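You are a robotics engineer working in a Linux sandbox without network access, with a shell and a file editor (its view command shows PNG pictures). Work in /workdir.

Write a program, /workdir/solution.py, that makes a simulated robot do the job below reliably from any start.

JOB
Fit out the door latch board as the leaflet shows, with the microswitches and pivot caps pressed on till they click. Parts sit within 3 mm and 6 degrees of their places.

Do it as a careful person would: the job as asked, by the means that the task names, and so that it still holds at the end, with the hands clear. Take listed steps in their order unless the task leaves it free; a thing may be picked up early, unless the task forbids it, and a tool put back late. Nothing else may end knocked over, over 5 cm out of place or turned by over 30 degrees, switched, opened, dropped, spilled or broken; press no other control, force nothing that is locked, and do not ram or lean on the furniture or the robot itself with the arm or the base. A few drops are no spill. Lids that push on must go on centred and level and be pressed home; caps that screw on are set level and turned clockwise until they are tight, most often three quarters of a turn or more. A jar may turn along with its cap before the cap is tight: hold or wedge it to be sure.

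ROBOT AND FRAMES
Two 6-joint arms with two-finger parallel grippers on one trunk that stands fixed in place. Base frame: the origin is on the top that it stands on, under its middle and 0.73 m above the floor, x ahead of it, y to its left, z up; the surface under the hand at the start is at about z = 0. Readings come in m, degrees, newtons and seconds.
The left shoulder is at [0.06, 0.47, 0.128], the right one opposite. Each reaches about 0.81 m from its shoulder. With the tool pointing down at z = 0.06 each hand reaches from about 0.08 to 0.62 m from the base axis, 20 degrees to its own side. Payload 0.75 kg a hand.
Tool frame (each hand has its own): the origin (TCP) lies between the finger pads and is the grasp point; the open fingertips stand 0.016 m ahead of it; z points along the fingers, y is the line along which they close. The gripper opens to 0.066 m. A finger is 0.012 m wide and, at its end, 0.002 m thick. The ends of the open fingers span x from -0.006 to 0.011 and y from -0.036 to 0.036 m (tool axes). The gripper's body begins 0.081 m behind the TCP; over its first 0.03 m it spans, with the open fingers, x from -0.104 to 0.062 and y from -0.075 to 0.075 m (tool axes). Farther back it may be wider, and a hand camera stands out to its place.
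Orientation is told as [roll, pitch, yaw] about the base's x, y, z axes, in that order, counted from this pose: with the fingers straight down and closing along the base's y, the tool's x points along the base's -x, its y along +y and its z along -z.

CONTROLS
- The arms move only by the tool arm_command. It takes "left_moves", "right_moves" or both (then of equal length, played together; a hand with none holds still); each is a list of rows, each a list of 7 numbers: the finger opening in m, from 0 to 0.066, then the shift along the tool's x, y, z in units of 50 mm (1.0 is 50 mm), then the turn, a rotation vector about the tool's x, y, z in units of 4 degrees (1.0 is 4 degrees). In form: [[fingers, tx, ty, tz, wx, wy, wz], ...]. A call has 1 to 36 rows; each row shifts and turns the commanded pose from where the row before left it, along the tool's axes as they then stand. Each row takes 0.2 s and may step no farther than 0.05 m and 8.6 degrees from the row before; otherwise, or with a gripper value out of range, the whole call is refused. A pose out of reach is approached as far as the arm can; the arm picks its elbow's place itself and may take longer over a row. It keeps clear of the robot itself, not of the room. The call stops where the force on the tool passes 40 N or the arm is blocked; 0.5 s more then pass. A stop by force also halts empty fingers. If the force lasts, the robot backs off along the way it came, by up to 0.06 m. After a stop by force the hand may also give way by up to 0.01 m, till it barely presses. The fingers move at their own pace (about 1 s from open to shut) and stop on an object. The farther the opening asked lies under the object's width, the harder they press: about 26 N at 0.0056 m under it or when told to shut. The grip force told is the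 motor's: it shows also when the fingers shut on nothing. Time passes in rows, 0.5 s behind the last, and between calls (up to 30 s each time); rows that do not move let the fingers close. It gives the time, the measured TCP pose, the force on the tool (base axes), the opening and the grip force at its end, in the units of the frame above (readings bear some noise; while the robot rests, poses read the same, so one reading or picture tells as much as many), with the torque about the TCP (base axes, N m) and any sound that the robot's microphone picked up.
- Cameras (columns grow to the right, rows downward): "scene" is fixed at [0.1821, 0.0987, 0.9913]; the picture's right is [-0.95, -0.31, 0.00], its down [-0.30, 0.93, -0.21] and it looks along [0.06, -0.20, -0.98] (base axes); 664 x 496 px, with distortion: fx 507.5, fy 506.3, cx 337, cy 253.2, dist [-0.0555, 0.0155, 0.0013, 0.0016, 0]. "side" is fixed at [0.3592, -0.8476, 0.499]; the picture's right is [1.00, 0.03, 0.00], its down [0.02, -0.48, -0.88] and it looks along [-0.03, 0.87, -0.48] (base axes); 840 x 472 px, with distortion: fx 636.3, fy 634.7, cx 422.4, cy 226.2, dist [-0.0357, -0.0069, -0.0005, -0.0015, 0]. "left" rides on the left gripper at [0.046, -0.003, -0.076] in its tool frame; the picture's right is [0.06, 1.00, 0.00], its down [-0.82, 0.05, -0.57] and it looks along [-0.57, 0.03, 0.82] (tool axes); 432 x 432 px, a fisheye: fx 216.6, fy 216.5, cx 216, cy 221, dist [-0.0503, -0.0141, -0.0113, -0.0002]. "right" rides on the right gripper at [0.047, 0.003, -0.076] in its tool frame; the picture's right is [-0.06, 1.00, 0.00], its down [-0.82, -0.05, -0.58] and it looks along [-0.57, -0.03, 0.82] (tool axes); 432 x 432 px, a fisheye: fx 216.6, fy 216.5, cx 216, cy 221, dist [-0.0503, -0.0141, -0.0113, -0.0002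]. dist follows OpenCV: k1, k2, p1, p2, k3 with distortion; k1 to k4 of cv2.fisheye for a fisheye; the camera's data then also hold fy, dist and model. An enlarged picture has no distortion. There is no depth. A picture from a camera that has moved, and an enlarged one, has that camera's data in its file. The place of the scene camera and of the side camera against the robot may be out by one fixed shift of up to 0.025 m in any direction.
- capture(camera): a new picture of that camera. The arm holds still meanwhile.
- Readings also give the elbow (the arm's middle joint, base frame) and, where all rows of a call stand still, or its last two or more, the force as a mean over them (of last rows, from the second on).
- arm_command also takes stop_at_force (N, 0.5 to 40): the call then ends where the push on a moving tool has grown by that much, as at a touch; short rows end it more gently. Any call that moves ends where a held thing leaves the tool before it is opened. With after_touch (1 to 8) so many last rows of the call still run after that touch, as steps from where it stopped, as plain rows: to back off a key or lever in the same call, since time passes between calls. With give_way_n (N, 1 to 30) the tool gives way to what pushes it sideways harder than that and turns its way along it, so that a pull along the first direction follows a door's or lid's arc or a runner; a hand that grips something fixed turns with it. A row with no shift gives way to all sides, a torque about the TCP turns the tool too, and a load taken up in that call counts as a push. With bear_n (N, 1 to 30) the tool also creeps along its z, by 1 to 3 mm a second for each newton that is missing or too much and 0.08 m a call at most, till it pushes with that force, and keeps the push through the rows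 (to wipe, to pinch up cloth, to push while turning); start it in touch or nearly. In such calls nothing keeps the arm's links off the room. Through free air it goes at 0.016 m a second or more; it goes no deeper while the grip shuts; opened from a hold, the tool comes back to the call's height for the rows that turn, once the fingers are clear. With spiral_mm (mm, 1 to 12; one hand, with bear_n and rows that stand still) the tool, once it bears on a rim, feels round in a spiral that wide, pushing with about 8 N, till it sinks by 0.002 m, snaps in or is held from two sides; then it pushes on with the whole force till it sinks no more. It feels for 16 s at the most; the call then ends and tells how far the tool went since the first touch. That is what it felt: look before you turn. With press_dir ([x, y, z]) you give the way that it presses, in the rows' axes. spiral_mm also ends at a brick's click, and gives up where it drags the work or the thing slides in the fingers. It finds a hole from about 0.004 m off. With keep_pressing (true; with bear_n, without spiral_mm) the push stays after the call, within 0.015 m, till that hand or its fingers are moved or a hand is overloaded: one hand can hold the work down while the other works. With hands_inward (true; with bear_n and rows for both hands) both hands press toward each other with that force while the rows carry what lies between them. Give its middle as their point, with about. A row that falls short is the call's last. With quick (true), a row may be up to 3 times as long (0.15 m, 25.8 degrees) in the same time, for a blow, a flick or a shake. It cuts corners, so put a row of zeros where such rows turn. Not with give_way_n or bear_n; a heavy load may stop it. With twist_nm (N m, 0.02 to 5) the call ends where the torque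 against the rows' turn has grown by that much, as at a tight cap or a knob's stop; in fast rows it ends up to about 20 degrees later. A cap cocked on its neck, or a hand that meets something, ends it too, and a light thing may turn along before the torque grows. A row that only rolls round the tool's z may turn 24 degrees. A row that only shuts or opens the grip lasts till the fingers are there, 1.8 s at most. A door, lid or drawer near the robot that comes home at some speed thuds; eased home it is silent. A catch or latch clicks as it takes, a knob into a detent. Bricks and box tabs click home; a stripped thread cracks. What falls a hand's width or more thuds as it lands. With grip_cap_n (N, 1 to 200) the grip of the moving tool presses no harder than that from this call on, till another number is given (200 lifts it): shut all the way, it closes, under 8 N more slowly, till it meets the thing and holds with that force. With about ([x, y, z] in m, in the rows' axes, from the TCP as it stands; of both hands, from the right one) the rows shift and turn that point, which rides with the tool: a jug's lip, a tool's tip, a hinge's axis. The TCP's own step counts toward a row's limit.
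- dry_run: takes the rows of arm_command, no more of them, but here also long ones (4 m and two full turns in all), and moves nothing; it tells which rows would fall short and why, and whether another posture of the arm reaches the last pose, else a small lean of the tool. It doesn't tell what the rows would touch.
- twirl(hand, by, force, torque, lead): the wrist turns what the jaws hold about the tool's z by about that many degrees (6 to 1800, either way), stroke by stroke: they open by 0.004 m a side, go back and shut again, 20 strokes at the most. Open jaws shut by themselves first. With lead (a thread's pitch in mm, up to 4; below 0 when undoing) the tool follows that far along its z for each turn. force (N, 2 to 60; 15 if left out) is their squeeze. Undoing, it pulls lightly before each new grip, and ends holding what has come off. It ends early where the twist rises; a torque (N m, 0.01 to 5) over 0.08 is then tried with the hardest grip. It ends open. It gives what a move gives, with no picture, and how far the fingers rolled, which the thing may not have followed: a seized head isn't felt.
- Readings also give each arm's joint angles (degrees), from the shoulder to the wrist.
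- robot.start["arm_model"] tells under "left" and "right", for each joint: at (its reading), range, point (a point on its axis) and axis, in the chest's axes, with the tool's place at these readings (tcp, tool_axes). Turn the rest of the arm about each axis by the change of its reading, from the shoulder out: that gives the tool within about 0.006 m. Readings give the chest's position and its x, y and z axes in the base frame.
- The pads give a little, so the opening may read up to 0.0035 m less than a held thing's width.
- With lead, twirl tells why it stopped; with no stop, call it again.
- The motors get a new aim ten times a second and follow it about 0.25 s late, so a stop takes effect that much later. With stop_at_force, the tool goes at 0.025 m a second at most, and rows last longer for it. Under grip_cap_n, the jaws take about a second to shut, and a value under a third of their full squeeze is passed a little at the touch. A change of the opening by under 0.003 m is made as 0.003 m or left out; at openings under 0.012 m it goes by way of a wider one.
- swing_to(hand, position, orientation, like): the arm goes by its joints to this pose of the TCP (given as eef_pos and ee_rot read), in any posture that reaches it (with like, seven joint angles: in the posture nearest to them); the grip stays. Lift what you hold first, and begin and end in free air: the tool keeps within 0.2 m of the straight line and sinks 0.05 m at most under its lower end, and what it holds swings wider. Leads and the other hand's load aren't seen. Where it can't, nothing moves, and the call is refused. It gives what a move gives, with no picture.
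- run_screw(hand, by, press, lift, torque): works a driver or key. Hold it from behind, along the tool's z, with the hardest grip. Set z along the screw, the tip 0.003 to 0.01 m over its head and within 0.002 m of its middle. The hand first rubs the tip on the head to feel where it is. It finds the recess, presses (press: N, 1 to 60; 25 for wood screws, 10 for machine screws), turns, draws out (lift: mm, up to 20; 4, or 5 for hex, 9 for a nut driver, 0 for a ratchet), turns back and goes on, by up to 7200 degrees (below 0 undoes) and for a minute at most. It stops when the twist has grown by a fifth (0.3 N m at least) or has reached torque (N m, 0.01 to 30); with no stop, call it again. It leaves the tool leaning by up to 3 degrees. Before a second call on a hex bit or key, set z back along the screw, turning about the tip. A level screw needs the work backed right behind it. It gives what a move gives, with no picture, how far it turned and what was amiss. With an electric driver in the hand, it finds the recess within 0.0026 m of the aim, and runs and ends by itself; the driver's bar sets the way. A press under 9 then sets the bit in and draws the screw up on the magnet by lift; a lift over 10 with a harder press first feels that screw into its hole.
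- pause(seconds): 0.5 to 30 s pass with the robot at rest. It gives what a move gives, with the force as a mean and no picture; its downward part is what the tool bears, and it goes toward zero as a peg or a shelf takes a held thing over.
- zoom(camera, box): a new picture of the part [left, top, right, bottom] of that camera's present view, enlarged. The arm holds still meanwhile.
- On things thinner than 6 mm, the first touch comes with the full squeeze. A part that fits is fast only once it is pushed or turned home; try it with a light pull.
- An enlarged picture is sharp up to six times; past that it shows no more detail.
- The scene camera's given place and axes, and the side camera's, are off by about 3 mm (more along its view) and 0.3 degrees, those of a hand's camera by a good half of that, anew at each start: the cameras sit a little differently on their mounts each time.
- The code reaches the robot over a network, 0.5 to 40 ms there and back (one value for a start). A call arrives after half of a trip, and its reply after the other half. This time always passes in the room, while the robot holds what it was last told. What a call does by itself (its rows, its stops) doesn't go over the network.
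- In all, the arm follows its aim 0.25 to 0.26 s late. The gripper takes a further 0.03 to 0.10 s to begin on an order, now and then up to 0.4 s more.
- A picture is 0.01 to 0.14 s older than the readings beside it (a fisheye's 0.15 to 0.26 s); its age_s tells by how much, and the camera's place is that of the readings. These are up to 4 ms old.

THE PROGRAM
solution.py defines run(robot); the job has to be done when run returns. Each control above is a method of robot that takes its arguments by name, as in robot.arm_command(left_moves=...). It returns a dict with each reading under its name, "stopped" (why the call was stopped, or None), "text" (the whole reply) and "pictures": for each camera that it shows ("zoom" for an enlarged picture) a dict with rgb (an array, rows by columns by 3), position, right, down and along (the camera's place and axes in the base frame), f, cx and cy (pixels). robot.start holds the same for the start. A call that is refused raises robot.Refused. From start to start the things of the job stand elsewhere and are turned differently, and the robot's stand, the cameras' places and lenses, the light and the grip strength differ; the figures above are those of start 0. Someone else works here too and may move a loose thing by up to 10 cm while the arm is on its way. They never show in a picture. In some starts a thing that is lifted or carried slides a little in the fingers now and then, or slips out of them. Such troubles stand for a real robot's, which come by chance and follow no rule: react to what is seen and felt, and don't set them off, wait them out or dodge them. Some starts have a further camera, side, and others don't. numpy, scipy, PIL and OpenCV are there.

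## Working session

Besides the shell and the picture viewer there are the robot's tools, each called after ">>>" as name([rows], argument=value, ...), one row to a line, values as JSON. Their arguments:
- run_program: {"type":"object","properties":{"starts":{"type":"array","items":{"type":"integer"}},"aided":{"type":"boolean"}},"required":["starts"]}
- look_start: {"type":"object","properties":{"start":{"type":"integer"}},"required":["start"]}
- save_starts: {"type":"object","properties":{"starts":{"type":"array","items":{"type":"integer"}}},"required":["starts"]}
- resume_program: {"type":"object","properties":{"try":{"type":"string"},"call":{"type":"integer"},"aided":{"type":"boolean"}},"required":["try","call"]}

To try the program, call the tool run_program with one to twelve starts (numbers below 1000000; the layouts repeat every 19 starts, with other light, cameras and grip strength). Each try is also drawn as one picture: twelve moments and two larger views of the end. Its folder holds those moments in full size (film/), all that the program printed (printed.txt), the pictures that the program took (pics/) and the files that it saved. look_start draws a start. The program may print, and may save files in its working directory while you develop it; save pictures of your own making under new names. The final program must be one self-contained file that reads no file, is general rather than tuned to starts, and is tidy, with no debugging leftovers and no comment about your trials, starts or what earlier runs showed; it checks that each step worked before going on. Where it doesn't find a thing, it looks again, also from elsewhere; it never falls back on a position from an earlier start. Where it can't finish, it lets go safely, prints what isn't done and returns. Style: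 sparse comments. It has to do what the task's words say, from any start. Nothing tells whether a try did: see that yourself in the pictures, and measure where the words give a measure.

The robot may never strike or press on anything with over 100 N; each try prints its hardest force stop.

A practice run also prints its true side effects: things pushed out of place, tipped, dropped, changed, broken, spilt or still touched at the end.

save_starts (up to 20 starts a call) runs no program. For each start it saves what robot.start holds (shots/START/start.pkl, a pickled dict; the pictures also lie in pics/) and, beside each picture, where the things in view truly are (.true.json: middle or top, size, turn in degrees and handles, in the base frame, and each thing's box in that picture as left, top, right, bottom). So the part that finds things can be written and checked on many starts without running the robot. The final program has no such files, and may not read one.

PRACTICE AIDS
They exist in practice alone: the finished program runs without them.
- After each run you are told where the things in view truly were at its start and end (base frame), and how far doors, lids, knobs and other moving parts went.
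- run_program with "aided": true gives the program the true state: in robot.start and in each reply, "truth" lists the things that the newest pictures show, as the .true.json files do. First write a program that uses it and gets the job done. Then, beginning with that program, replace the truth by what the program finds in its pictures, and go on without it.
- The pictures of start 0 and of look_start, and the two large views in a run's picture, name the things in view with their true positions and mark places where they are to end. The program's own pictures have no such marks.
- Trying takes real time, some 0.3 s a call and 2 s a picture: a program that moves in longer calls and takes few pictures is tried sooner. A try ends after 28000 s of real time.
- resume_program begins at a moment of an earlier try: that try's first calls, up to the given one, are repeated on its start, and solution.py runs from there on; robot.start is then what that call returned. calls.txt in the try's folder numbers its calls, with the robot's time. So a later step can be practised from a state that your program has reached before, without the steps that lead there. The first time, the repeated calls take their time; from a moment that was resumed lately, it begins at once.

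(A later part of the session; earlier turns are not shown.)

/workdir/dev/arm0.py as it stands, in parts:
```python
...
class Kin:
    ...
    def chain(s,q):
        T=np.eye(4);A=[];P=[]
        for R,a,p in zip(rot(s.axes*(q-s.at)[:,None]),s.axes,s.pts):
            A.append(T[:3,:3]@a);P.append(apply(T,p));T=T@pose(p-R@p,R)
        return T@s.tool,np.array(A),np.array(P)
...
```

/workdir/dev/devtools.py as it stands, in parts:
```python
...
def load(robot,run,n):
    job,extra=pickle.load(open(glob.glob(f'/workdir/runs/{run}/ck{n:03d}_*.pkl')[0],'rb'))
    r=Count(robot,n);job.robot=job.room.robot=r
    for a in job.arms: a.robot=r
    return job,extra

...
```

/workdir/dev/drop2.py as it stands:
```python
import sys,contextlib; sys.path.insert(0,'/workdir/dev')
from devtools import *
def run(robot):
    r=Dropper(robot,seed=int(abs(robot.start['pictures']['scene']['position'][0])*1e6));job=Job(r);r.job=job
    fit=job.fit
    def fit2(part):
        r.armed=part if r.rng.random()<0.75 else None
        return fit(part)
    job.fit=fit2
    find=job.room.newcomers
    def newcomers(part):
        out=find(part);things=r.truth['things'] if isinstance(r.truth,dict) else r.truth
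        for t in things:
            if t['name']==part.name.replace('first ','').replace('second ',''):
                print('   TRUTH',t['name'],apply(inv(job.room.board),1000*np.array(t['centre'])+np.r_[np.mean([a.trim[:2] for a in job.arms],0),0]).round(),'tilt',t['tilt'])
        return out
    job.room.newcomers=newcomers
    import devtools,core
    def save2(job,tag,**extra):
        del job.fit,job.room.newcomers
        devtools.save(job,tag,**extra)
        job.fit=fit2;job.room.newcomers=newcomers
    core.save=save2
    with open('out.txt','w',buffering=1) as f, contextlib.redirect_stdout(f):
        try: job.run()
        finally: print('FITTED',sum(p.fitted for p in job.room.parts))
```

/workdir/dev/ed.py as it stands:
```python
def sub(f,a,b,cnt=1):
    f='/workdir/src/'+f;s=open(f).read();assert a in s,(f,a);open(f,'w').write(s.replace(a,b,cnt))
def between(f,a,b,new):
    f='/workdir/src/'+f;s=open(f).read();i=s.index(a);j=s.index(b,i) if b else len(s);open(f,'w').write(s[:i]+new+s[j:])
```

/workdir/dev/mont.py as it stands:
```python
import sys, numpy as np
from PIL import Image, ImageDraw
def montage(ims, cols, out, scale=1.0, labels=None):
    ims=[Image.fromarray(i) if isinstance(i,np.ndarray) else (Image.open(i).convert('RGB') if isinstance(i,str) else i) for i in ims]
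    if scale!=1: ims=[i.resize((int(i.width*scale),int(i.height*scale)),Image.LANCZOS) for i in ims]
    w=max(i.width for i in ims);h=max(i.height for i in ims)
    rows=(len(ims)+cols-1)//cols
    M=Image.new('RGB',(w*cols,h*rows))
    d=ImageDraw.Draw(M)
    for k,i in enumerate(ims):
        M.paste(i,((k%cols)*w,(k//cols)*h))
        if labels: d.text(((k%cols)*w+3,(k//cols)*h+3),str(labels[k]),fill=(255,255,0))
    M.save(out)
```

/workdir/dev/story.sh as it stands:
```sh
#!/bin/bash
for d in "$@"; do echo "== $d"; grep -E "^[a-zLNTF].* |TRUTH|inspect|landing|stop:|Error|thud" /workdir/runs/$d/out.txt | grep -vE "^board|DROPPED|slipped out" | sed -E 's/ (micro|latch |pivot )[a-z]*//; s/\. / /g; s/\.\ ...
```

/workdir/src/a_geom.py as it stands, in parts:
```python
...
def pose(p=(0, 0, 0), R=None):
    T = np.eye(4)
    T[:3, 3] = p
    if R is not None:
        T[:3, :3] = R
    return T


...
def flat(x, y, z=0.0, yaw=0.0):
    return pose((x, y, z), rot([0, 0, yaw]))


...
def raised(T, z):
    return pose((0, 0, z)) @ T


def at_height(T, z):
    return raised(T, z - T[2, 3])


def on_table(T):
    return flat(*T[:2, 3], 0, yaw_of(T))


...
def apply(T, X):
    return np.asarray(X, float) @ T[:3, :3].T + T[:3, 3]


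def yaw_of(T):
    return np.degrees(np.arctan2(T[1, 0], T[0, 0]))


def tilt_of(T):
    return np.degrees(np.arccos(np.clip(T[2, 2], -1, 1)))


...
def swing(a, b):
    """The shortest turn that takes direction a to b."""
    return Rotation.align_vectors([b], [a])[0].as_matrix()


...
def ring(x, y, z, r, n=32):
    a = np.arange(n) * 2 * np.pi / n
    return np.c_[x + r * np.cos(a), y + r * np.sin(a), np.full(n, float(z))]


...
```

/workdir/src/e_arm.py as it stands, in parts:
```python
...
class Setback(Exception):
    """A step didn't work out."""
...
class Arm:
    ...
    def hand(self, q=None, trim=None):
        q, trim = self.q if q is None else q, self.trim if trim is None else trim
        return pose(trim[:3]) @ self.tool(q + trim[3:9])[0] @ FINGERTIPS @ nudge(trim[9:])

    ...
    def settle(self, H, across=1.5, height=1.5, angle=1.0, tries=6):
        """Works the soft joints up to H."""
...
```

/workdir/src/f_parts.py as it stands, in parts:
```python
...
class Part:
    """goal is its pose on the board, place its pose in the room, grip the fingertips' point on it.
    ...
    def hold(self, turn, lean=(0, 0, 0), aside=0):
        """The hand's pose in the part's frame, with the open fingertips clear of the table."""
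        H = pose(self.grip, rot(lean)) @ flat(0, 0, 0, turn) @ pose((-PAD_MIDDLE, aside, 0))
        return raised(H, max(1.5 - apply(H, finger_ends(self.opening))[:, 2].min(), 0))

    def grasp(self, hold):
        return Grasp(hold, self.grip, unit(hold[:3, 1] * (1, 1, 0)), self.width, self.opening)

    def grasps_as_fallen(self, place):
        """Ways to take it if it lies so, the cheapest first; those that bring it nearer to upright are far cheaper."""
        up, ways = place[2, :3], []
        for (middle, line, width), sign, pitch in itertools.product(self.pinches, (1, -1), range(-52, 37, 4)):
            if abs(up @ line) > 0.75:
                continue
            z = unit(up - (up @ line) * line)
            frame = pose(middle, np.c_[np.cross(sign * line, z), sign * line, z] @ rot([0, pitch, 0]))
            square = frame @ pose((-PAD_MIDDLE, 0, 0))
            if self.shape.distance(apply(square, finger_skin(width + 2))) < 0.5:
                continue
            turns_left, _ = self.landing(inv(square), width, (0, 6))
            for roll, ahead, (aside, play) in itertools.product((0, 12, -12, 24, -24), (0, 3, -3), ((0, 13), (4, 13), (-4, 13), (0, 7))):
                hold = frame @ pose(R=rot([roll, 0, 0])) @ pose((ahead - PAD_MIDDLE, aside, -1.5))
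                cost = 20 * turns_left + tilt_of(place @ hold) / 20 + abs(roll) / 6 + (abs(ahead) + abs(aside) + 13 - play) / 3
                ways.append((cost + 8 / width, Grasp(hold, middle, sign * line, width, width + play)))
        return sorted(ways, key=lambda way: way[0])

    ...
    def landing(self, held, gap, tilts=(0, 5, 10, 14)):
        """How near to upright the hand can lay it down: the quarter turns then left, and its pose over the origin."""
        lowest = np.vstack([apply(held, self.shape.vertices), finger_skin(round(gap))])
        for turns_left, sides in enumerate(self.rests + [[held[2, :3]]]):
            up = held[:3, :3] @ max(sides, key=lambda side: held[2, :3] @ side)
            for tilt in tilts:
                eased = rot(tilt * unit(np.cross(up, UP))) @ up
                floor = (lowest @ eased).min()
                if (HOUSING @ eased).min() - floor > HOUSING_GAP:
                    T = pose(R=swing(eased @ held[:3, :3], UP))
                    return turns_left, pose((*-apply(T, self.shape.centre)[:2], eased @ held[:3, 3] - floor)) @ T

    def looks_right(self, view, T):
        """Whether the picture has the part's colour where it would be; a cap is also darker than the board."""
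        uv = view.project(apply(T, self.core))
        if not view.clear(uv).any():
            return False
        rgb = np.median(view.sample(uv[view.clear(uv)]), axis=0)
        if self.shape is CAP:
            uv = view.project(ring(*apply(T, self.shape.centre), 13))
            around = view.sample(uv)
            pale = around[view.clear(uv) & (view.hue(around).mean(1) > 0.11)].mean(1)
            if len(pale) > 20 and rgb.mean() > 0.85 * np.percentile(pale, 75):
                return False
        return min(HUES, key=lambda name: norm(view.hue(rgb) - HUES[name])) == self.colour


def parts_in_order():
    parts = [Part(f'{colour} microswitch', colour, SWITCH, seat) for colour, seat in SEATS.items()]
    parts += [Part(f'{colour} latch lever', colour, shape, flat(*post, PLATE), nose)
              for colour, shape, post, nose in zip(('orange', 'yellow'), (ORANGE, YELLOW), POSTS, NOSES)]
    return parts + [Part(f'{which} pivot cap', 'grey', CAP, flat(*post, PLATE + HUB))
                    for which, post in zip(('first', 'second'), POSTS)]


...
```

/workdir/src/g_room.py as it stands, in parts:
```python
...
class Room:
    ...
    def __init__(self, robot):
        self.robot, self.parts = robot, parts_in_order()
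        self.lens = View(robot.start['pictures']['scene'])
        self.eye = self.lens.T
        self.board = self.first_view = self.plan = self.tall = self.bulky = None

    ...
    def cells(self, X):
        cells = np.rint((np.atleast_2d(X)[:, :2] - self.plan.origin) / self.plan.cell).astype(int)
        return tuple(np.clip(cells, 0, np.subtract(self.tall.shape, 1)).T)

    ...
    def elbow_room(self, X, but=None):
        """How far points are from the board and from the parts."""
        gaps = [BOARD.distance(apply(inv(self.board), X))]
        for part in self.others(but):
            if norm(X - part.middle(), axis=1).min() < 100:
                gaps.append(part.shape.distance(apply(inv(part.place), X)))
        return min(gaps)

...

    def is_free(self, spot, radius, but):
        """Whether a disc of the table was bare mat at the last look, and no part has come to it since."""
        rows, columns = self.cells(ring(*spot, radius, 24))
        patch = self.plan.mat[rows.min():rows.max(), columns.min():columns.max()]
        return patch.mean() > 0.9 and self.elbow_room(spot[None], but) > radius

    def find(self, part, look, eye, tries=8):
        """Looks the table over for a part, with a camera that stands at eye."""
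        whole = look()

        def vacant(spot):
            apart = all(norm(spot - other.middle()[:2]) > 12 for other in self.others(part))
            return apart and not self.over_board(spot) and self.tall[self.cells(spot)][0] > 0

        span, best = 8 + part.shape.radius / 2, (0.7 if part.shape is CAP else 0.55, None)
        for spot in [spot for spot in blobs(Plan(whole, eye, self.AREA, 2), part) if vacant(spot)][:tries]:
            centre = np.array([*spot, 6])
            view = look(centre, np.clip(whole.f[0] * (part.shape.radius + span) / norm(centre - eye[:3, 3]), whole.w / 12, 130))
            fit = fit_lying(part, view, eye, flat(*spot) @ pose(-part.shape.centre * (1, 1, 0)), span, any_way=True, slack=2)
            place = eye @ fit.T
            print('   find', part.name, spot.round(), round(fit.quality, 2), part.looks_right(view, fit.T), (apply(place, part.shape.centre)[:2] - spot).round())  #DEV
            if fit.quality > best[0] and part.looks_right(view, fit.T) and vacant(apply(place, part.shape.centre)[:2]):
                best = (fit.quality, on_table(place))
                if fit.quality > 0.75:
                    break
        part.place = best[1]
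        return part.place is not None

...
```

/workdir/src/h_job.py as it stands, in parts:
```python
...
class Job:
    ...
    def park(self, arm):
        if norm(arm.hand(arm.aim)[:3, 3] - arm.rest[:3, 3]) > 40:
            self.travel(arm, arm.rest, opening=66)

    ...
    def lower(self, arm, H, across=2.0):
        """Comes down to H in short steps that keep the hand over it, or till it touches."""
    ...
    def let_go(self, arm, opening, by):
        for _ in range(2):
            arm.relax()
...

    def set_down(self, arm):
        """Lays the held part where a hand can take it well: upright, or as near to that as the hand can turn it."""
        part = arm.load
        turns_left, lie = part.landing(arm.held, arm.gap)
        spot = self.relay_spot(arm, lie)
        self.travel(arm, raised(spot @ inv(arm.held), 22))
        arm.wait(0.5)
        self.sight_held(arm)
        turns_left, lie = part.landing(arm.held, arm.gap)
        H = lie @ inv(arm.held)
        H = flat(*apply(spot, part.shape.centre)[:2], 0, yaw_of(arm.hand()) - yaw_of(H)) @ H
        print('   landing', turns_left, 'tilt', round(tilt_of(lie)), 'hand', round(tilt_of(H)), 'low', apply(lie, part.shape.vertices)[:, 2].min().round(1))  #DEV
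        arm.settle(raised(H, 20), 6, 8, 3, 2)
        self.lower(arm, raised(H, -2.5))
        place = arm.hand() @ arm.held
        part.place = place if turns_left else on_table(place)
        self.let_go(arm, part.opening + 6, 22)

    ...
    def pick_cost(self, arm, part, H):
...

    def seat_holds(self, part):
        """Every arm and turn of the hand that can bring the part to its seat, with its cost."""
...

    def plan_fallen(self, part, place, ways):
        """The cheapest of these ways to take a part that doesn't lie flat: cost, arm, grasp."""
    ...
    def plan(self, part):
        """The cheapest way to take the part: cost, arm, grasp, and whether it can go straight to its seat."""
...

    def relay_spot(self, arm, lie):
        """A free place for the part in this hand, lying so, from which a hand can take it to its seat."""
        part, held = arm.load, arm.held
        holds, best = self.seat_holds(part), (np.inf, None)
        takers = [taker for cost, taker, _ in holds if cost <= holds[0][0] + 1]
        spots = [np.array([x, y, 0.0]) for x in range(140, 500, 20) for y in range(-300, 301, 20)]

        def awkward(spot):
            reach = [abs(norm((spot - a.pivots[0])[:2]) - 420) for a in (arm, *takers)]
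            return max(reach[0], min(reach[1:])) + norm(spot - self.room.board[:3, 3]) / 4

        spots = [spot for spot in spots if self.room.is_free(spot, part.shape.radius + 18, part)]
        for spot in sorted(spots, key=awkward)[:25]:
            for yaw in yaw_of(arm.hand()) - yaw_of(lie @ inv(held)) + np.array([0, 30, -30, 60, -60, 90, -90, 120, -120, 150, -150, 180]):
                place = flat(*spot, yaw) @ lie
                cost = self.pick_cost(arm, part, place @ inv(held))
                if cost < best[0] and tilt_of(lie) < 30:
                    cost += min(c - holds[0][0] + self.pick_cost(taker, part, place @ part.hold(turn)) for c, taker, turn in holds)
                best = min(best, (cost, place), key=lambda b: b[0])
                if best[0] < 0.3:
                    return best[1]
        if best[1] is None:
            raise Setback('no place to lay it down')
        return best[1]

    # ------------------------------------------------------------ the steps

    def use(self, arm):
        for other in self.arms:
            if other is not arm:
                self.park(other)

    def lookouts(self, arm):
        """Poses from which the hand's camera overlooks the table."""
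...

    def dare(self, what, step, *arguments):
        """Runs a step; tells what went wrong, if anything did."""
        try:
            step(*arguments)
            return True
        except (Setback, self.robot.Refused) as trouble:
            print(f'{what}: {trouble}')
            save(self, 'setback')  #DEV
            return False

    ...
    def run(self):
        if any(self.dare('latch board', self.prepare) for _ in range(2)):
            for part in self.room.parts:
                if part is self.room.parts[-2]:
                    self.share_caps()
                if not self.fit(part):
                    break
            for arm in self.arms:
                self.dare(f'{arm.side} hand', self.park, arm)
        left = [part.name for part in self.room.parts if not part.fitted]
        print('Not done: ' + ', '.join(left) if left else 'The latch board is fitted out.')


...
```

```bash
cd /workdir/dev; python - <<'E'
from ed import *
G='g_room.py';H='h_job.py'
between(H,'    def relay_spot(self','    # ------------------------------------------------------------ the steps','''    def relay_spot(self, arm, lie):
        """A free place for the part in this hand, lying so, from which a hand can take it further."""
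        part, held = arm.load, arm.held
        holds, best = self.seat_holds(part), (np.inf, None)
        takers = [taker for cost, taker, _ in holds if cost <= holds[0][0] + 1]
        ways = part.grasps_as_fallen(lie) if tilt_of(lie) > 30 else []
        ways = [(max(cost - ways[0][0] - 1, 0), grasp) for cost, grasp in ways if cost < ways[0][0] + 1.3]

        def awkward(spot):
            reach = [abs(norm((spot - a.pivots[0])[:2]) - 420) for a in (arm, *takers)]
            return max(reach[0], min(reach[1:])) + norm(spot - self.room.board[:3, 3]) / 4

        def onward(place):
            if ways:
                return min(self.plan_fallen(part, place, ways)[0], 15)
            return min(cost - holds[0][0] + self.pick_cost(taker, part, place @ part.hold(turn)) for cost, taker, turn in holds)

        spots = [np.array([x, y, 0.0]) for x in range(140, 500, 20) for y in range(-300, 301, 20)]
        spots = sorted((spot for spot in spots if self.room.is_free(spot, part.shape.radius + 18, part)), key=awkward)
        for spot in spots[:120:4] if ways else spots[:25]:
            for turn in sorted(range(-150, 181, 30), key=abs):
                place = flat(*spot, yaw_of(arm.hand()) - yaw_of(lie @ inv(held)) + turn) @ lie
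                cost = self.pick_cost(arm, part, place @ inv(held))
                if cost < best[0]:
                    best = min(best, (cost + onward(place), place), key=lambda b: b[0])
                if best[0] < 0.3:
                    return best[1]
        if best[1] is None:
            raise Setback('no place to lay it down')
        return best[1]

''')
sub(H,'''        arm.settle(raised(H, 20), 6, 8, 3, 2)
        self.lower(arm, raised(H, -2.5))
''','''        self.room.taken.append(spot[:3, 3])
        arm.settle(raised(H, 20), 6, 8, 3, 2)
        self.lower(arm, raised(H, -2.5))
        self.room.taken.pop()
''')
sub(G,'''        self.robot, self.parts = robot, parts_in_order()
''','''        self.robot, self.parts, self.taken = robot, parts_in_order(), []
''')
between(G,'    def is_free(self','    def find(self','''    def is_free(self, spot, radius, but):
        """Whether a disc of the table was bare mat at the first look, and nothing has been met there since."""
        rows, columns = self.cells(ring(*spot, radius, 24))
        patch = self.plan.mat[rows.min():rows.max(), columns.min():columns.max()]
        met = any(norm((spot - other)[:2]) < radius for other in self.taken)
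        return patch.mean() > 0.9 and not met and self.elbow_room(spot[None], but) > radius

''')
sub(H,'''    def dare(self''','''    def stand_down(self, arm):
        """Parks the hand. What it could not lay down in a chosen place goes straight down first."""
        if arm.load:
            self.dare(f'{arm.side} hand', self.lower, arm, at_height(arm.hand(), 0))
            self.let_go(arm, min(arm.gap + 12, 66), 40)
        self.park(arm)

    def dare(self''')
sub(H,"self.dare(f'{arm.side} hand', self.park, arm)","self.dare(f'{arm.side} hand', self.stand_down, arm)")
E
cat > t36.py <<'E'
from devtools import *
import time
job,_=pickle.load(open(glob.glob('/workdir/runs/027_start4011/ck*cal.pkl')[0],'rb'))
job.room.taken=[]
job.room.parts=[Part.__new__(Part) for _ in job.room.parts] and job.room.parts
for k,R in ((0,rot([0,-90,0])),(0,rot([90,0,0])),(0,rot([180,0,0])),(3,rot([90,0,0])),(4,rot([90,0,0])),(3,rot([180,0,0])),(4,rot([180,0,0])),(5,rot([90,0,0])),(5,rot([180,0,0]))):
    part=job.room.parts[k];was=part.place
    T=pose(R=R);T=raised(T,-apply(T,part.shape.vertices)[:,2].min())
    part.place=job.room.board@flat(-20,-127,0,20)@T
    print(part.name)
    for stage in range(5):
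        t=time.time();cost,arm,grasp,direct=job.plan(part)
        if direct or not np.isfinite(cost): print('   end',cost,direct);break
        arm.load,arm.held=part,inv(grasp.hold)
        left,lie=part.landing(arm.held,grasp.width-1);t1=time.time()
        try: spot=job.relay_spot(arm,lie)
        except Setback as e: print(e);break
        print('   tilt %.0f cost %.1f %s lean %.0f -> left %d at'%(tilt_of(part.place),cost,arm.side,tilt_of(part.place@grasp.hold),left),spot[:2,3].round(),'%.1fs %.1fs'%(t1-t,time.time()-t1))
        part.place=spot if left else on_table(spot);arm.load=None
    part.place=was
E
OMP_NUM_THREADS=1 python t36.py
```

```text
grey microswitch
   tilt 90 cost 6.5 left lean 39 -> left 0 at [224.  78.] 1.8s 0.1s
   end 0.0 True
grey microswitch
   tilt 90 cost 21.9 left lean 24 -> left 1 at [218.  85.] 0.2s 0.3s
   tilt 90 cost 2.1 left lean 33 -> left 0 at [224.  79.] 0.3s 0.1s
   end 0.0 True
grey microswitch
   tilt 180 cost 26.0 left lean 27 -> left 1 at [214.  79.] 0.2s 0.3s
   tilt 100 cost 20.6 left lean 2 -> left 1 at [225.  82.] 0.3s 0.3s
   tilt 90 cost 2.0 left lean 32 -> left 0 at [224.  79.] 0.3s 0.1s
   end 0.0 True
orange latch lever
   tilt 90 cost 2.6 left lean 32 -> left 0 at [225. 103.] 0.1s 0.1s
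   end 0.0 True
yellow latch lever
   tilt 90 cost 2.7 left lean 32 -> left 0 at [225.  73.] 0.1s 0.1s
   end 0.0 True
orange latch lever
   tilt 180 cost 23.3 left lean 24 -> left 1 at [212. 103.] 0.2s 0.2s
   tilt 100 cost 21.0 left lean 0 -> left 1 at [237.  98.] 0.1s 0.2s
   tilt 90 cost 3.4 right lean 48 -> left 0 at [137.  -7.] 0.1s 0.1s
   end 0.0 True
yellow latch lever
   tilt 180 cost 22.2 left lean 24 -> left 1 at [212.  72.] 0.2s 0.2s
   tilt 100 cost 21.0 left lean 0 -> left 1 at [212.  87.] 0.1s 0.2s
   tilt 90 cost 2.6 left lean 32 -> left 0 at [225.  73.] 0.1s 0.1s
   end 0.0 True
first pivot cap
   tilt 90 cost 2.2 left lean 32 -> left 0 at [259. 100.] 0.5s 0.1s
   end 0.0 True
first pivot cap
   tilt 180 cost 22.1 left lean 32 -> left 1 at [254. 100.] 0.7s 0.6s
   tilt 100 cost 20.5 left lean 0 -> left 1 at [263. 105.] 0.5s 0.7s
   tilt 90 cost 2.1 left lean 32 -> left 0 at [259. 100.] 0.5s 0.2s
   end 0.0 True
```

```bash
cd /workdir/dev; python - <<'E'
from ed import *
F='f_parts.py';H='h_job.py'
sub(F,'''    def looks_right(self''','''    def settled(self, place):
        """How it comes to rest when it is let go on the table."""
        side = max(itertools.chain(*self.rests), key=lambda side: place[2, :3] @ side)
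        T = pose(apply(place, self.shape.centre), swing(place[:3, :3] @ side, UP) @ place[:3, :3]) @ pose(-self.shape.centre)
        return on_table(T) if tilt_of(T) < 1 else raised(T, -apply(T, self.shape.vertices)[:, 2].min())

    def looks_right(self''')
sub(F,'''        """How near to upright the hand can lay it down: the quarter turns then left, and its pose over the origin."""''','''        """How near to upright the hand can lay it down: its pose over the origin, and the quarter turns then left."""''')
sub(F,"return turns_left, pose((*-apply(T, self.shape.centre)[:2], eased @ held[:3, 3] - floor)) @ T","return pose((*-apply(T, self.shape.centre)[:2], eased @ held[:3, 3] - floor)) @ T, turns_left")
sub(F,"turns_left, _ = self.landing(inv(square), width, (0, 6))","_, turns_left = self.landing(inv(square), width, (0, 6))")
sub(H,'''        turns_left, lie = part.landing(arm.held, arm.gap)
        spot = self.relay_spot(arm, lie)
''','''        spot = self.relay_spot(arm, part.landing(arm.held, arm.gap)[0])
''')
sub(H,'''        turns_left, lie = part.landing(arm.held, arm.gap)
        H = lie @ inv(arm.held)
''','''        H = part.landing(arm.held, arm.gap)[0] @ inv(arm.held)
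''')
sub(H,"print('   landing', turns_left, 'tilt', round(tilt_of(lie)), 'hand', round(tilt_of(H)), 'low', apply(lie, part.shape.vertices)[:, 2].min().round(1))","print('   landing', 'tilt', round(tilt_of(H @ arm.held)), 'hand', round(tilt_of(H)))")
sub(H,'''        place = arm.hand() @ arm.held
        part.place = place if turns_left else on_table(place)
''','''        part.place = part.settled(arm.hand() @ arm.held)
''')
sub(H,"ways = part.grasps_as_fallen(lie) if tilt_of(lie) > 30 else []","ways = part.grasps_as_fallen(part.settled(lie)) if tilt_of(part.settled(lie)) > 1 else []")
sub(H,"cost + onward(place), place)","cost + onward(part.settled(place)), place)")
E
sed -i 's/left,lie=part.landing/lie,left=part.landing/; s/part.place=spot if left else on_table(spot)/part.place=part.settled(spot)/' t36.py; OMP_NUM_THREADS=1 python t36.py; cp drop2.py ../solution.py
```

```text
grey microswitch
   tilt 90 cost 6.5 left lean 39 -> left 0 at [224.  78.] 1.9s 0.1s
   end 0.0 True
grey microswitch
   tilt 90 cost 21.9 left lean 24 -> left 1 at [218.  85.] 0.2s 0.3s
   tilt 90 cost 2.0 left lean 32 -> left 0 at [224.  79.] 0.3s 0.1s
   end 0.0 True
grey microswitch
   tilt 180 cost 26.0 left lean 27 -> left 1 at [178.  74.] 0.2s 0.5s
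   tilt 90 cost 2.0 left lean 32 -> left 0 at [224.  79.] 0.3s 0.1s
   end 0.0 True
orange latch lever
   tilt 90 cost 2.6 left lean 32 -> left 0 at [225. 103.] 0.1s 0.1s
   end 0.0 True
yellow latch lever
   tilt 90 cost 2.7 left lean 32 -> left 0 at [225.  73.] 0.1s 0.1s
   end 0.0 True
orange latch lever
   tilt 180 cost 23.3 left lean 24 -> left 1 at [332. 283.] 0.2s 0.7s
   tilt 90 cost 2.6 left lean 32 -> left 0 at [225. 103.] 0.1s 0.1s
   end 0.0 True
yellow latch lever
   tilt 180 cost 22.2 left lean 24 -> left 1 at [452. 248.] 0.2s 0.6s
   tilt 90 cost 2.6 left lean 32 -> left 0 at [225.  73.] 0.1s 0.1s
   end 0.0 True
first pivot cap
   tilt 90 cost 2.2 left lean 32 -> left 0 at [259. 100.] 0.5s 0.2s
   end 0.0 True
first pivot cap
   tilt 180 cost 22.1 left lean 32 -> left 1 at [177.  35.] 0.7s 0.9s
   tilt 90 cost 2.2 left lean 32 -> left 0 at [259. 100.] 0.5s 0.1s
   end 0.0 True
```

>>> run_program(starts=[4011,4013,4015,4016,4017,4018], aided=true)

```text
start 4011: the program ran to its end; ended at 1114 s after 922 calls; force stops 0; side effects: none; picture: runs/028_start4011/film.png
truly, at the start (base frame, m): orange latch lever middle [0.251, -0.2, 0.007], turned 6.0 degrees; yellow latch lever middle [0.223, 0.164, 0.007], turned 30.0 degrees; grey microswitch middle [0.155, 0.201, 0.006], turned -88.0 degrees; red microswitch middle [0.45, -0.143, 0.006], turned -78.0 degrees; blue microswitch middle [0.483, 0.108, 0.006], turned 73.0 degrees; pivot cap middle [0.144, 0.143, 0.006], turned 63.0 degrees; pivot cap middle [0.397, -0.118, 0.006], turned -66.0 degrees; fan wheel middle [0.374, 0.431, 0.024], turned -90.0 degrees; leaflet middle [0.645, 0.024, 0.133], turned -89.0 degrees; terminal cover middle [0.259, 0.44, 0.007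], turned -90.0 degrees; diode carton middle [0.639, -0.29, 0.025], turned -99.0 degrees; orange thrust collar middle [0.259, 0.495, 0.004], turned -90.0 degrees; thumb nut middle [0.389, 0.53, 0.01], turned -90.0 degrees; blue spacer middle [0.259, 0.54, 0.01], turned -90.0 degrees
truly, at the end (base frame, m): orange latch lever middle [0.351, 0.133, 0.023], turned -90.0 degrees; yellow latch lever middle [0.351, 0.011, 0.023], turned -90.0 degrees; grey microswitch middle [0.378, 0.143, 0.025], turned -90.0 degrees; red microswitch middle [0.36, 0.057, 0.025], turned -90.0 degrees; blue microswitch middle [0.379, -0.019, 0.025], turned -90.0 degrees; pivot cap middle [0.345, 0.11, 0.037], turned -102.0 degrees; pivot cap middle [0.345, 0.018, 0.037], turned 171.0 degrees; terminal cover middle [0.259, 0.44, 0.007], turned -90.0 degrees; orange thrust collar middle [0.259, 0.495, 0.004], turned -90.0 degrees; blue spacer middle [0.259, 0.54, 0.01], turned -90.0 degrees; fan wheel middle [0.374, 0.431, 0.024], turned -90.0 degrees; blue spacer middle [0.259, 0.585, 0.01], turned -90.0 degrees; gold bearing strap middle [0.324, 0.56, 0.006], turned -95.0 degrees; thumb nut middle [0.389, 0.53, 0.01], turned -90.0 degrees; fan bracket middle [0.354, 0.71, 0.049], turned -90.0 degrees; new mica cover middle [0.389, -0.685, 0.006], turned -86.0 degrees

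start 4013: the program ran to its end; ended at 997 s after 691 calls; force stops 0; side effects: none; picture: runs/028_start4013/film.png
truly, at the start (base frame, m): orange latch lever middle [0.417, 0.011, 0.007], turned 106.0 degrees; yellow latch lever middle [0.213, -0.042, 0.007], turned -89.0 degrees; grey microswitch middle [0.1, 0.017, 0.006], turned 83.0 degrees; red microswitch middle [0.28, -0.281, 0.006], turned 173.0 degrees; blue microswitch middle [0.406, 0.091, 0.006], turned 47.0 degrees; pivot cap middle [0.402, -0.195, 0.006], turned -173.0 degrees; pivot cap middle [0.263, -0.399, 0.006], turned 152.0 degrees; leaflet middle [0.624, -0.034, 0.133], turned -88.0 degrees; fan wheel middle [0.324, 0.331, 0.024], turned -90.0 degrees; terminal cover middle [0.209, 0.34, 0.007], turned -90.0 degrees; fuse carton middle [0.589, 0.29, 0.018], turned -84.0 degrees; orange thrust collar middle [0.209, 0.395, 0.004], turned -90.0 degrees; thumb nut middle [0.339, 0.43, 0.01], turned -90.0 degrees
truly, at the end (base frame, m): orange latch lever middle [0.417, 0.011, 0.007], turned 106.0 degrees; yellow latch lever middle [0.213, -0.042, 0.007], turned -89.0 degrees; grey microswitch middle [0.328, 0.043, 0.025], turned -90.0 degrees; red microswitch middle [0.31, -0.043, 0.025], turned -90.0 degrees; blue microswitch middle [0.284, 0.073, 0.022], turned 90.0 degrees; pivot cap middle [0.402, -0.195, 0.006], turned -173.0 degrees; pivot cap middle [0.263, -0.399, 0.006], turned 152.0 degrees; blue spacer middle [0.209, 0.44, 0.01], turned -90.0 degrees; blue spacer middle [0.209, 0.485, 0.01], turned -90.0 degrees; orange thrust collar middle [0.209, 0.395, 0.004], turned -90.0 degrees; gold bearing strap middle [0.274, 0.46, 0.006], turned -95.0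 degrees; terminal cover middle [0.209, 0.34, 0.007], turned -90.0 degrees; thumb nut middle [0.339, 0.43, 0.01], turned -90.0 degrees; thumb nut middle [0.339, 0.485, 0.01], turned -90.0 degrees; fan wheel middle [0.324, 0.331, 0.024], turned -90.0 degrees; fan bracket middle [0.304, 0.61, 0.049], turned -90.0 degrees

start 4015: the program ran to its end; ended at 877 s after 737 calls; force stops 0; side effects: none; picture: runs/028_start4015/film.png
truly, at the start (base frame, m): orange latch lever middle [0.172, -0.041, 0.007], turned 157.0 degrees; yellow latch lever middle [0.448, -0.123, 0.007], turned 97.0 degrees; grey microswitch middle [0.245, 0.131, 0.006], turned 11.0 degrees; red microswitch middle [0.436, -0.22, 0.006], turned 163.0 degrees; blue microswitch middle [0.24, 0.058, 0.006], turned -168.0 degrees; pivot cap middle [0.39, -0.254, 0.006], turned 31.0 degrees; pivot cap middle [0.421, -0.341, 0.006], turned 86.0 degrees; fan wheel middle [0.374, 0.331, 0.024], turned -90.0 degrees; leaflet middle [0.645, -0.046, 0.133], turned -89.0 degrees; terminal cover middle [0.259, 0.34, 0.007], turned -90.0 degrees; orange thrust collar middle [0.259, 0.395, 0.004], turned -90.0 degrees; diode carton middle [0.639, -0.39, 0.025], turned -99.0 degrees; fuse carton middle [0.639, 0.29, 0.018], turned -84.0 degrees; thumb nut middle [0.389, 0.43, 0.01], turned -90.0 degrees; blue spacer middle [0.259, 0.44, 0.01], turned -90.0 degrees
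truly, at the end (base frame, m): orange latch lever middle [0.351, 0.033, 0.023], turned -90.0 degrees; yellow latch lever middle [0.351, -0.089, 0.023], turned -90.0 degrees; grey microswitch middle [0.378, 0.043, 0.025], turned -90.0 degrees; red microswitch middle [0.36, -0.043, 0.025], turned -90.0 degrees; blue microswitch middle [0.379, -0.119, 0.025], turned -90.0 degrees; pivot cap middle [0.345, -0.082, 0.037], turned -55.0 degrees; pivot cap middle [0.345, 0.01, 0.037], turned 77.0 degrees; blue spacer middle [0.259, 0.44, 0.01], turned -90.0 degrees; blue spacer middle [0.259, 0.485, 0.01], turned -90.0 degrees; orange thrust collar middle [0.259, 0.395, 0.004], turned -90.0 degrees; terminal cover middle [0.259, 0.34, 0.007], turned -90.0 degrees; gold bearing strap middle [0.324, 0.46, 0.006], turned -95.0 degrees; fan wheel middle [0.374, 0.331, 0.024], turned -90.0 degrees; thumb nut middle [0.389, 0.43, 0.01], turned -90.0 degrees; thumb nut middle [0.389, 0.485, 0.01], turned -90.0 degrees; fan bracket middle [0.354, 0.61, 0.049], turned -90.0 degrees

start 4016: the program ran to its end; ended at 1117 s after 932 calls; force stops 0; side effects: none; picture: runs/028_start4016/film.png
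truly, at the start (base frame, m): orange latch lever middle [0.288, -0.336, 0.007], turned -127.0 degrees; yellow latch lever middle [0.387, 0.183, 0.007], turned -109.0 degrees; grey microswitch middle [0.119, -0.111, 0.006], turned -114.0 degrees; red microswitch middle [0.36, -0.26, 0.006], turned 28.0 degrees; blue microswitch middle [0.218, 0.133, 0.006], turned 44.0 degrees; pivot cap middle [0.17, -0.153, 0.006], turned 70.0 degrees; pivot cap middle [0.193, -0.001, 0.006], turned 136.0 degrees; leaflet middle [0.581, 0.008, 0.133], turned -84.0 degrees; fan wheel middle [0.324, 0.331, 0.024], turned -90.0 degrees; diode carton middle [0.589, -0.39, 0.025], turned -99.0 degrees; terminal cover middle [0.209, 0.34, 0.007], turned -90.0 degrees; fuse carton middle [0.589, 0.29, 0.018], turned -84.0 degrees; orange thrust collar middle [0.209, 0.395, 0.004], turned -90.0 degrees; thumb nut middle [0.339, 0.43, 0.01], turned -90.0 degrees; coupler carton middle [0.579, -0.52, 0.03], turned -87.0 degrees; foot carton middle [0.689, -0.38, 0.025], turned -86.0 degrees
truly, at the end (base frame, m): orange latch lever middle [0.301, 0.033, 0.023], turned -90.0 degrees; yellow latch lever middle [0.301, -0.089, 0.023], turned -90.0 degrees; grey microswitch middle [0.328, 0.043, 0.025], turned -90.0 degrees; red microswitch middle [0.31, -0.043, 0.025], turned -90.0 degrees; blue microswitch middle [0.329, -0.119, 0.025], turned -90.0 degrees; pivot cap middle [0.295, 0.01, 0.037], turned 98.0 degrees; pivot cap middle [0.295, -0.082, 0.037], turned 9.0 degrees; blue spacer middle [0.209, 0.44, 0.01], turned -90.0 degrees; blue spacer middle [0.209, 0.485, 0.01], turned -90.0 degrees; orange thrust collar middle [0.209, 0.395, 0.004], turned -90.0 degrees; gold bearing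 strap middle [0.274, 0.46, 0.006], turned -95.0 degrees; terminal cover middle [0.209, 0.34, 0.007], turned -90.0 degrees; fan wheel middle [0.324, 0.331, 0.024], turned -90.0 degrees; thumb nut middle [0.339, 0.43, 0.01], turned -90.0 degrees; thumb nut middle [0.339, 0.485, 0.01], turned -90.0 degrees; fan bracket middle [0.304, 0.61, 0.049], turned -90.0 degrees

start 4017: the program ran to its end; ended at 570 s after 484 calls; force stops 0; side effects: none; picture: runs/028_start4017/film.png
truly, at the start (base frame, m): orange latch lever middle [0.285, -0.257, 0.007], turned -98.0 degrees; yellow latch lever middle [0.207, -0.092, 0.007], turned -99.0 degrees; grey microswitch middle [0.4, 0.144, 0.006], turned -66.0 degrees; red microswitch middle [0.482, -0.033, 0.006], turned 19.0 degrees; blue microswitch middle [0.414, 0.213, 0.006], turned -165.0 degrees; pivot cap middle [0.451, -0.12, 0.006], turned 70.0 degrees; pivot cap middle [0.237, -0.169, 0.006], turned -43.0 degrees; fan wheel middle [0.374, 0.331, 0.024], turned -90.0 degrees; terminal cover middle [0.259, 0.34, 0.007], turned -90.0 degrees; leaflet middle [0.658, -0.105, 0.133], turned -90.0 degrees; orange thrust collar middle [0.259, 0.395, 0.004], turned -90.0 degrees; thumb nut middle [0.389, 0.43, 0.01], turned -90.0 degrees; fuse carton middle [0.639, 0.29, 0.018], turned -84.0 degrees; blue spacer middle [0.259, 0.44, 0.01], turned -90.0 degrees; gold bearing strap middle [0.324, 0.46, 0.006], turned -95.0 degrees
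truly, at the end (base frame, m): orange latch lever middle [0.417, -0.229, 0.008], turned -158.0 degrees; yellow latch lever middle [0.207, -0.092, 0.007], turned -99.0 degrees; grey microswitch middle [0.378, 0.043, 0.025], turned -90.0 degrees; red microswitch middle [0.36, -0.043, 0.025], turned -90.0 degrees; blue microswitch middle [0.379, -0.119, 0.025], turned -90.0 degrees; pivot cap middle [0.451, -0.12, 0.006], turned 70.0 degrees; pivot cap middle [0.237, -0.169, 0.006], turned -43.0 degrees; orange thrust collar middle [0.259, 0.395, 0.004], turned -90.0 degrees; terminal cover middle [0.259, 0.34, 0.007], turned -90.0 degrees; fan wheel middle [0.374, 0.331, 0.024], turned -90.0 degrees

start 4018: the program ran to its end; ended at 1021 s after 847 calls; force stops 0; side effects: none; picture: runs/028_start4018/film.png
truly, at the start (base frame, m): orange latch lever middle [0.395, -0.188, 0.007], turned 95.0 degrees; yellow latch lever middle [0.194, 0.147, 0.007], turned -157.0 degrees; grey microswitch middle [0.451, -0.02, 0.006], turned 89.0 degrees; red microswitch middle [0.486, -0.166, 0.006], turned 66.0 degrees; blue microswitch middle [0.386, 0.291, 0.006], turned 158.0 degrees; pivot cap middle [0.285, 0.094, 0.006], turned 46.0 degrees; pivot cap middle [0.309, -0.136, 0.006], turned 120.0 degrees; fan wheel middle [0.374, 0.431, 0.024], turned -90.0 degrees; leaflet middle [0.644, 0.097, 0.133], turned -92.0 degrees; terminal cover middle [0.259, 0.44, 0.007], turned -90.0 degrees; orange thrust collar middle [0.259, 0.495, 0.004], turned -90.0 degrees; diode carton middle [0.639, -0.29, 0.025], turned -99.0 degrees; thumb nut middle [0.389, 0.53, 0.01], turned -90.0 degrees; fuse carton middle [0.639, 0.39, 0.018], turned -84.0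 degrees; blue spacer middle [0.259, 0.54, 0.01], turned -90.0 degrees
truly, at the end (base frame, m): orange latch lever middle [0.351, 0.133, 0.023], turned -90.0 degrees; yellow latch lever middle [0.351, 0.01, 0.023], turned -90.0 degrees; grey microswitch middle [0.378, 0.143, 0.025], turned -90.0 degrees; red microswitch middle [0.36, 0.056, 0.025], turned -90.0 degrees; blue microswitch middle [0.379, -0.019, 0.025], turned -90.0 degrees; pivot cap middle [0.345, 0.11, 0.037], turned -156.0 degrees; pivot cap middle [0.345, 0.018, 0.037], turned -47.0 degrees; terminal cover middle [0.259, 0.44, 0.007], turned -90.0 degrees; orange thrust collar middle [0.259, 0.495, 0.004], turned -90.0 degrees; blue spacer middle [0.259, 0.54, 0.01], turned -90.0 degrees; blue spacer middle [0.259, 0.585, 0.01], turned -90.0 degrees; fan wheel middle [0.374, 0.431, 0.024], turned -90.0 degrees; gold bearing strap middle [0.324, 0.56, 0.006], turned -95.0 degrees; thumb nut middle [0.389, 0.53, 0.01], turned -90.0 degrees; thumb nut middle [0.389, 0.585, 0.01], turned -90.0 degrees; fan bracket middle [0.354, 0.71, 0.049], turned -90.0 degrees
```

```bash
cd /workdir; for s in 4013 4017; do dev/story.sh 028_start$s | uniq | tail -n +8 | head -48; done; for s in 4011 4015 4016 4018; do echo $s $(grep -c DROPPED runs/028_start$s/out.txt) $(grep -E "^[a-z].*: " runs/028_start$s/out.txt | sed 's/.*: //' | sort | uniq -c); done
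```

```text
red [251 -29 6] tilt 0 right direct 0.0 lean 0 aside 0 pinch (4, 0, 4) 18 32
blue [-121 97 5] tilt 0 left relay 4.0 lean 0 aside 0 pinch (4, 0, 4) 18 32
 TRUTH blue [-101 -22 22] tilt 0
 inspect [284 56] 0.9 455 tilt 0 [-102 -21 23] True
blue [-102 -21 23] tilt 0 left relay 5.0 lean 4 aside -4 pinch (6, 0, 5.5) 18 31
blue: the fingers missed it
 TRUTH blue [-102 -24 22] tilt 0
 inspect [282 56] 0.92 409 tilt 1 [-103 -22 23] True
blue [-103 -22 23] tilt 1 left relay 2.8 lean 8 aside -4 pinch (6, 0, 5.5) 18 31
blue: the fingers missed it
 TRUTH blue [-102 -24 22] tilt 0
 inspect [282 56] 0.93 423 tilt 0 [-102 -23 23] True
blue [-102 -23 23] tilt 0 left relay 3.7 lean 28 aside -4 pinch (6, 0, 5.5) 18 31
blue: the fingers missed it
 TRUTH blue [-102 -24 22] tilt 0
 inspect [282 56] 0.92 428 tilt 0 [-102 -23 23] True
blue [-102 -23 23] tilt 0 left relay 4.0 lean 36 aside -4 pinch (10, 0, 5.5) 18 31
blue: the fingers missed it
 TRUTH blue [-102 -25 22] tilt 0
 inspect [281 56] 0.9 439 tilt 1 [-103 -24 23] True
blue [-103 -24 23] tilt 1 left relay 2.5 lean 1 aside 0 pinch (6, 0, 5.5) 18 31
blue: the fingers missed it
 TRUTH blue [-103 -25 22] tilt 0
 inspect [281 56] 0.86 420 tilt 0 [-103 -25 23] True
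blue [-103 -25 23] tilt 0 left relay 2.9 lean 24 aside 0 pinch (6, 0, 5.5) 18 31
blue: the fingers missed it
 TRUTH blue [-102 -26 22] tilt 0
 inspect [281 56] 0.94 435 tilt 1 [-103 -25 22] True
blue [-103 -25 22] tilt 1 left relay 2.5 lean 8 aside 0 pinch (10, 0, 5.5) 18 31
blue: the fingers missed it
 TRUTH blue [-102 -26 22] tilt 0
 inspect [281 56] 0.92 383 tilt 1 [-103 -25 23] True
blue [-103 -25 23] tilt 1 left relay 3.1 lean 13 aside 0 pinch (6, 0, 5.5) 18 31
blue: the fingers missed it
 TRUTH blue [-102 -26 22] tilt 0
 inspect [281 55] 0.89 424 tilt 1 [-103 -25 23] True
blue [-103 -25 23] tilt 1 left relay 3.2 lean 15 aside 0 pinch (10, 0, 5.5) 18 31
blue: the fingers missed it
 TRUTH blue [-102 -26 22] tilt 0
 inspect [281 55] 0.91 432 tilt 0 [-103 -25 23] True
blue [-103 -25 23] tilt 0 left relay 3.8 lean 27 aside 0 pinch (6, 0, 5.5) 18 31
blue: the fingers missed it
 TRUTH blue [-102 -26 22] tilt 0
 inspect [281 56] 0.88 457 tilt 0 [-103 -25 22] True
blue [-103 -25 22] tilt 0 left relay 5.4 lean 12 aside 0 pinch (6, 0, 5.5) 18 31
blue: the fingers missed it
 TRUTH blue [-102 -26 22] tilt 0
 inspect [281 56] 0.9 410 tilt 1 [-103 -25 23] True
red [198 55 6] tilt 0 right direct 0.0 lean 0 aside 0 pinch (4, 0, 4) 18 32
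blue [-242 55 6] tilt 0 left relay 4.0 lean 0 aside 0 pinch (4, 0, 4) 18 32
 TRUTH blue [-115 -75 6] tilt 0
 inspect [274 95] 0.89 418 tilt 5 [-115 -77 6] True
blue [-116 -77 6] tilt 0 left relay 4.0 lean 0 aside 0 pinch (4, 0, 4) 18 32
 landing tilt 0 hand 0
blue [ -21 -166 6] tilt 0 right direct 0.0 lean 0 aside 0 pinch (4, 0, 4) 18 32
orange [228 -75 7] tilt 0 right direct 0.0 lean 0 aside 0 pinch (0, 0, 5) 15 29
 TRUTH orange [ 78 -42 16] tilt 90
 inspect [298 -96] 0.83 390 tilt 89 [ 78 -45 15] True
orange [ 78 -45 15] tilt 89 right relay 61.2 lean 8 aside 0 pinch (0, 0, 7) 14.0 27.0
 landing tilt 90 hand 0
orange [199 55 7] tilt 180 right relay 22.2 lean 24 aside 0 pinch (-46, 14, 5) 8 21
orange: it is not where it was
right hand: 0.0695 is not a number from 0 to 0.066
Not done: orange, yellow latch lever, first pivot cap, second pivot cap
FITTED 3
4011 6 6 it slipped out of the fingers
4015 5 5 it slipped out of the fingers
4016 5 5 it slipped out of the fingers
4018 4 1 it is not found 2 it is not where it was 4 it slipped out of the fingers
```

```bash
cd /workdir; grep -A7 -m3 "^blue microswitch \[-10" runs/028_start4013/out.txt | cut -c1-330; tail -32 runs/028_start4017/out.txt | cut -c1-300; ls runs/028_start4013/o*.jpg | sed -n 14,24p; ls runs/028_start4017/o*.jpg | tail -8
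```

```text
blue microswitch [-102.  -21.   23.] tilt 0 left relay 5.0 lean 4 aside -4 pinch (6, 0, 5.5) 18 31
   lying 0.91 [-0.1 -0.1  0.1  0.3 -0.   0.1]
   lying 0.93 [-0.2  0.4 -0.2 -0.1 -0.4 -0.4]
   lower (1.3 -0.8 20.0 F2)(1.2 0.4 16.3 F2)(1.7 -0.1 10.9 F1)(0.9 -0.3 8.3 F3)(0.1 -1.0 5.2 F2)(0.5 0.1 1.7 F2)(0.2 0.2 0.2 F2)
   at grip [ 0.1 -0.2 -0.2  0.1 -0.   0.1] [ 0.9 -1.1  2.5]
   gap 24.8 
blue microswitch: the fingers missed it
## checkpoint 302 setback
--
blue microswitch [-103.  -22.   23.] tilt 1 left relay 2.8 lean 8 aside -4 pinch (6, 0, 5.5) 18 31
   lying 0.92 [-0.3 -0.3  0.3  0.  -0.4  0.1]
   lying 0.91 [-0.1  0.3  0.2  0.3  0.9  0.1]
   lower (-2.1 -1.1 22.3 F2)(-0.8 4.2 15.3 F0)(-1.3 1.3 14.0 F1)(-3.8 -2.4 14.5 F0)(-2.0 -1.7 14.1 F1)(-1.5 -1.3 12.8 F1)(-1.5 -1.1 12.6 F1)(-1.3 -0.2 11.0 F2)(0.2 1.1 6.0 F2)(-0.2 0.0 5.2 F2)(-1.4 -1.4 3.9 F2)(-0.0 0.1 1.4 F2)(-0.3 -0.3 0.9 F2)
   at grip [-0.2  0.2 -0.9  0.1  0.2  0.2] [ 0.7 -0.4  1.9]
   gap 25.1 
blue microswitch: the fingers missed it
## checkpoint 337 setback
--
blue microswitch [-102.  -23.   23.] tilt 0 left relay 3.7 lean 28 aside -4 pinch (6, 0, 5.5) 18 31
   lying 0.94 [ 0.6  0.2  0.4 -0.2 -2.7  0.2]
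   lying 0.92 [-0.8 -0.3 -0.3 -0.6 -0.1 -0.3]
   lower (-11.3 -1.3 22.5 F-1)(-11.1 -0.7 21.9 F1)(-11.0 0.1 20.7 F1)(-9.2 -0.7 17.8 F2)(-7.6 -1.3 15.3 F2)(-4.8 -1.0 11.1 F2)(-2.9 -0.9 7.7 F2)(-0.9 -0.8 4.4 F2)(-0.6 0.2 2.1 F3)(-0.5 -0.9 1.0 F2)
   at grip [-0.8  0.4 -1.   0.3  0.1 -0.1] [ 0.4 -0.3  1.8]
   gap 24.8 
blue microswitch: the fingers missed it
## checkpoint 368 setback
orange latch lever [228. -75.   7.] tilt 0 right direct 0.0 lean 0 aside 0 pinch (0, 0, 5) 15 29
   lying 0.82 [-0.2 -0.1 -0.2  0.  -0.  -0.1]
   lying 0.8 [ 0.2 -0.2  0.2  0.  -0.  -0. ]
   at grip [ 0.1  0.2 -0.1 -0.2  0.1  0.1] [0.4 0.8 1.6]
   gap 13.899999999999999 
   held 0.79 [ 0.9 -0.1 -0.9 -0.7 -1.1  0.4] gap 13.9
   stop: DROPPED (practice) |  492.6
orange latch lever: it slipped out of the fingers
## checkpoint 422 setback
   TRUTH orange latch lever [ 78. -42.  16.] tilt 90
   inspect [298. -96.] 0.83 390 tilt 89 [ 78. -45.  15.] True
orange latch lever [ 78. -45.  15.] tilt 89 right relay 61.2 lean 8 aside 0 pinch (0, 0, 7) 14.0 27.0
   lying 0.83 [-0.7  0.6  1.4  0.4  1.6  0. ]
   lying 0.8 [-0.8 -0.2  1.3 -0.1  1.5  0.3]
   lower (1.3 -1.5 17.1 F1)(-1.0 -0.0 13.9 F0)(0.9 -0.2 13.1 F-0)(3.9 0.9 11.2 F1)(2.6 1.0 11.1 F1)(2.0 0.7 11.0 F2)(0.9 0.0 7.6 F3)(0.4 -1.8 3.6 F2)(-0.0 0.2 2.3 F2)(-0.6 0.5 0.5 F2)
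   at grip [ 0.8 -0.2 -0.5  0.1  0.   0.2] [0.2 1.  1.6]
   gap 13.700000000000001 
   held 0.86 [ 0.7 -0.1 -0.6  0.4 -2.  -0.5] gap 13.7
   held 0.92 [ 0.4 -0.  -1.1  0.4 -2.   0.3] gap 13.7
   landing tilt 90 hand 0
orange latch lever [199.  55.   7.] tilt 180 right relay 22.2 lean 24 aside 0 pinch (-46, 14, 5) 8 21
   lying 0.24 [ 4.6 -6.  -1.2  0.2 -0.8  0.4]
orange latch lever: it is not where it was
## checkpoint 479 setback
right hand: 0.0695 is not a number from 0 to 0.066
## checkpoint 481 setback
right hand: 0.0695 is not a number from 0 to 0.066
## checkpoint 482 setback
right hand: 0.0695 is not a number from 0 to 0.066
## checkpoint 483 setback
Not done: orange latch lever, yellow latch lever, first pivot cap, second pivot cap
FITTED 3
runs/028_start4013/o198_board.jpg
runs/028_start4013/o199_check.jpg
runs/028_start4013/o205_lying.jpg
runs/028_start4013/o208_lying.jpg
runs/028_start4013/o218_held.jpg
runs/028_start4013/o226_held.jpg
runs/028_start4013/o228_board.jpg
runs/028_start4013/o252_board.jpg
runs/028_start4013/o253_check.jpg
runs/028_start4013/o259_lying.jpg
runs/028_start4013/o262_lying.jpg
runs/028_start4017/o408_lying.jpg
runs/028_start4017/o416_held.jpg
runs/028_start4017/o430_inspect.jpg
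runs/028_start4017/o434_lying.jpg
runs/028_start4017/o438_lying.jpg
runs/028_start4017/o453_held.jpg
runs/028_start4017/o460_held.jpg
runs/028_start4017/o479_lying.jpg
```

```bash
cd /workdir/dev; python - <<'E'
from mont import montage
import glob
R='/workdir/runs/'
a=sorted(glob.glob(R+'028_start4013/o2[89]*.jpg'))+sorted(glob.glob(R+'028_start4013/o3[01]*.jpg'))
fs=a[:3]+[R+'028_start4017/o460_held.jpg',R+'028_start4017/o479_lying.jpg',a[3]]
montage(fs,3,'../v/m.png',0.5,[f[-25:] for f in fs])
E
```

```text
(no output)
```

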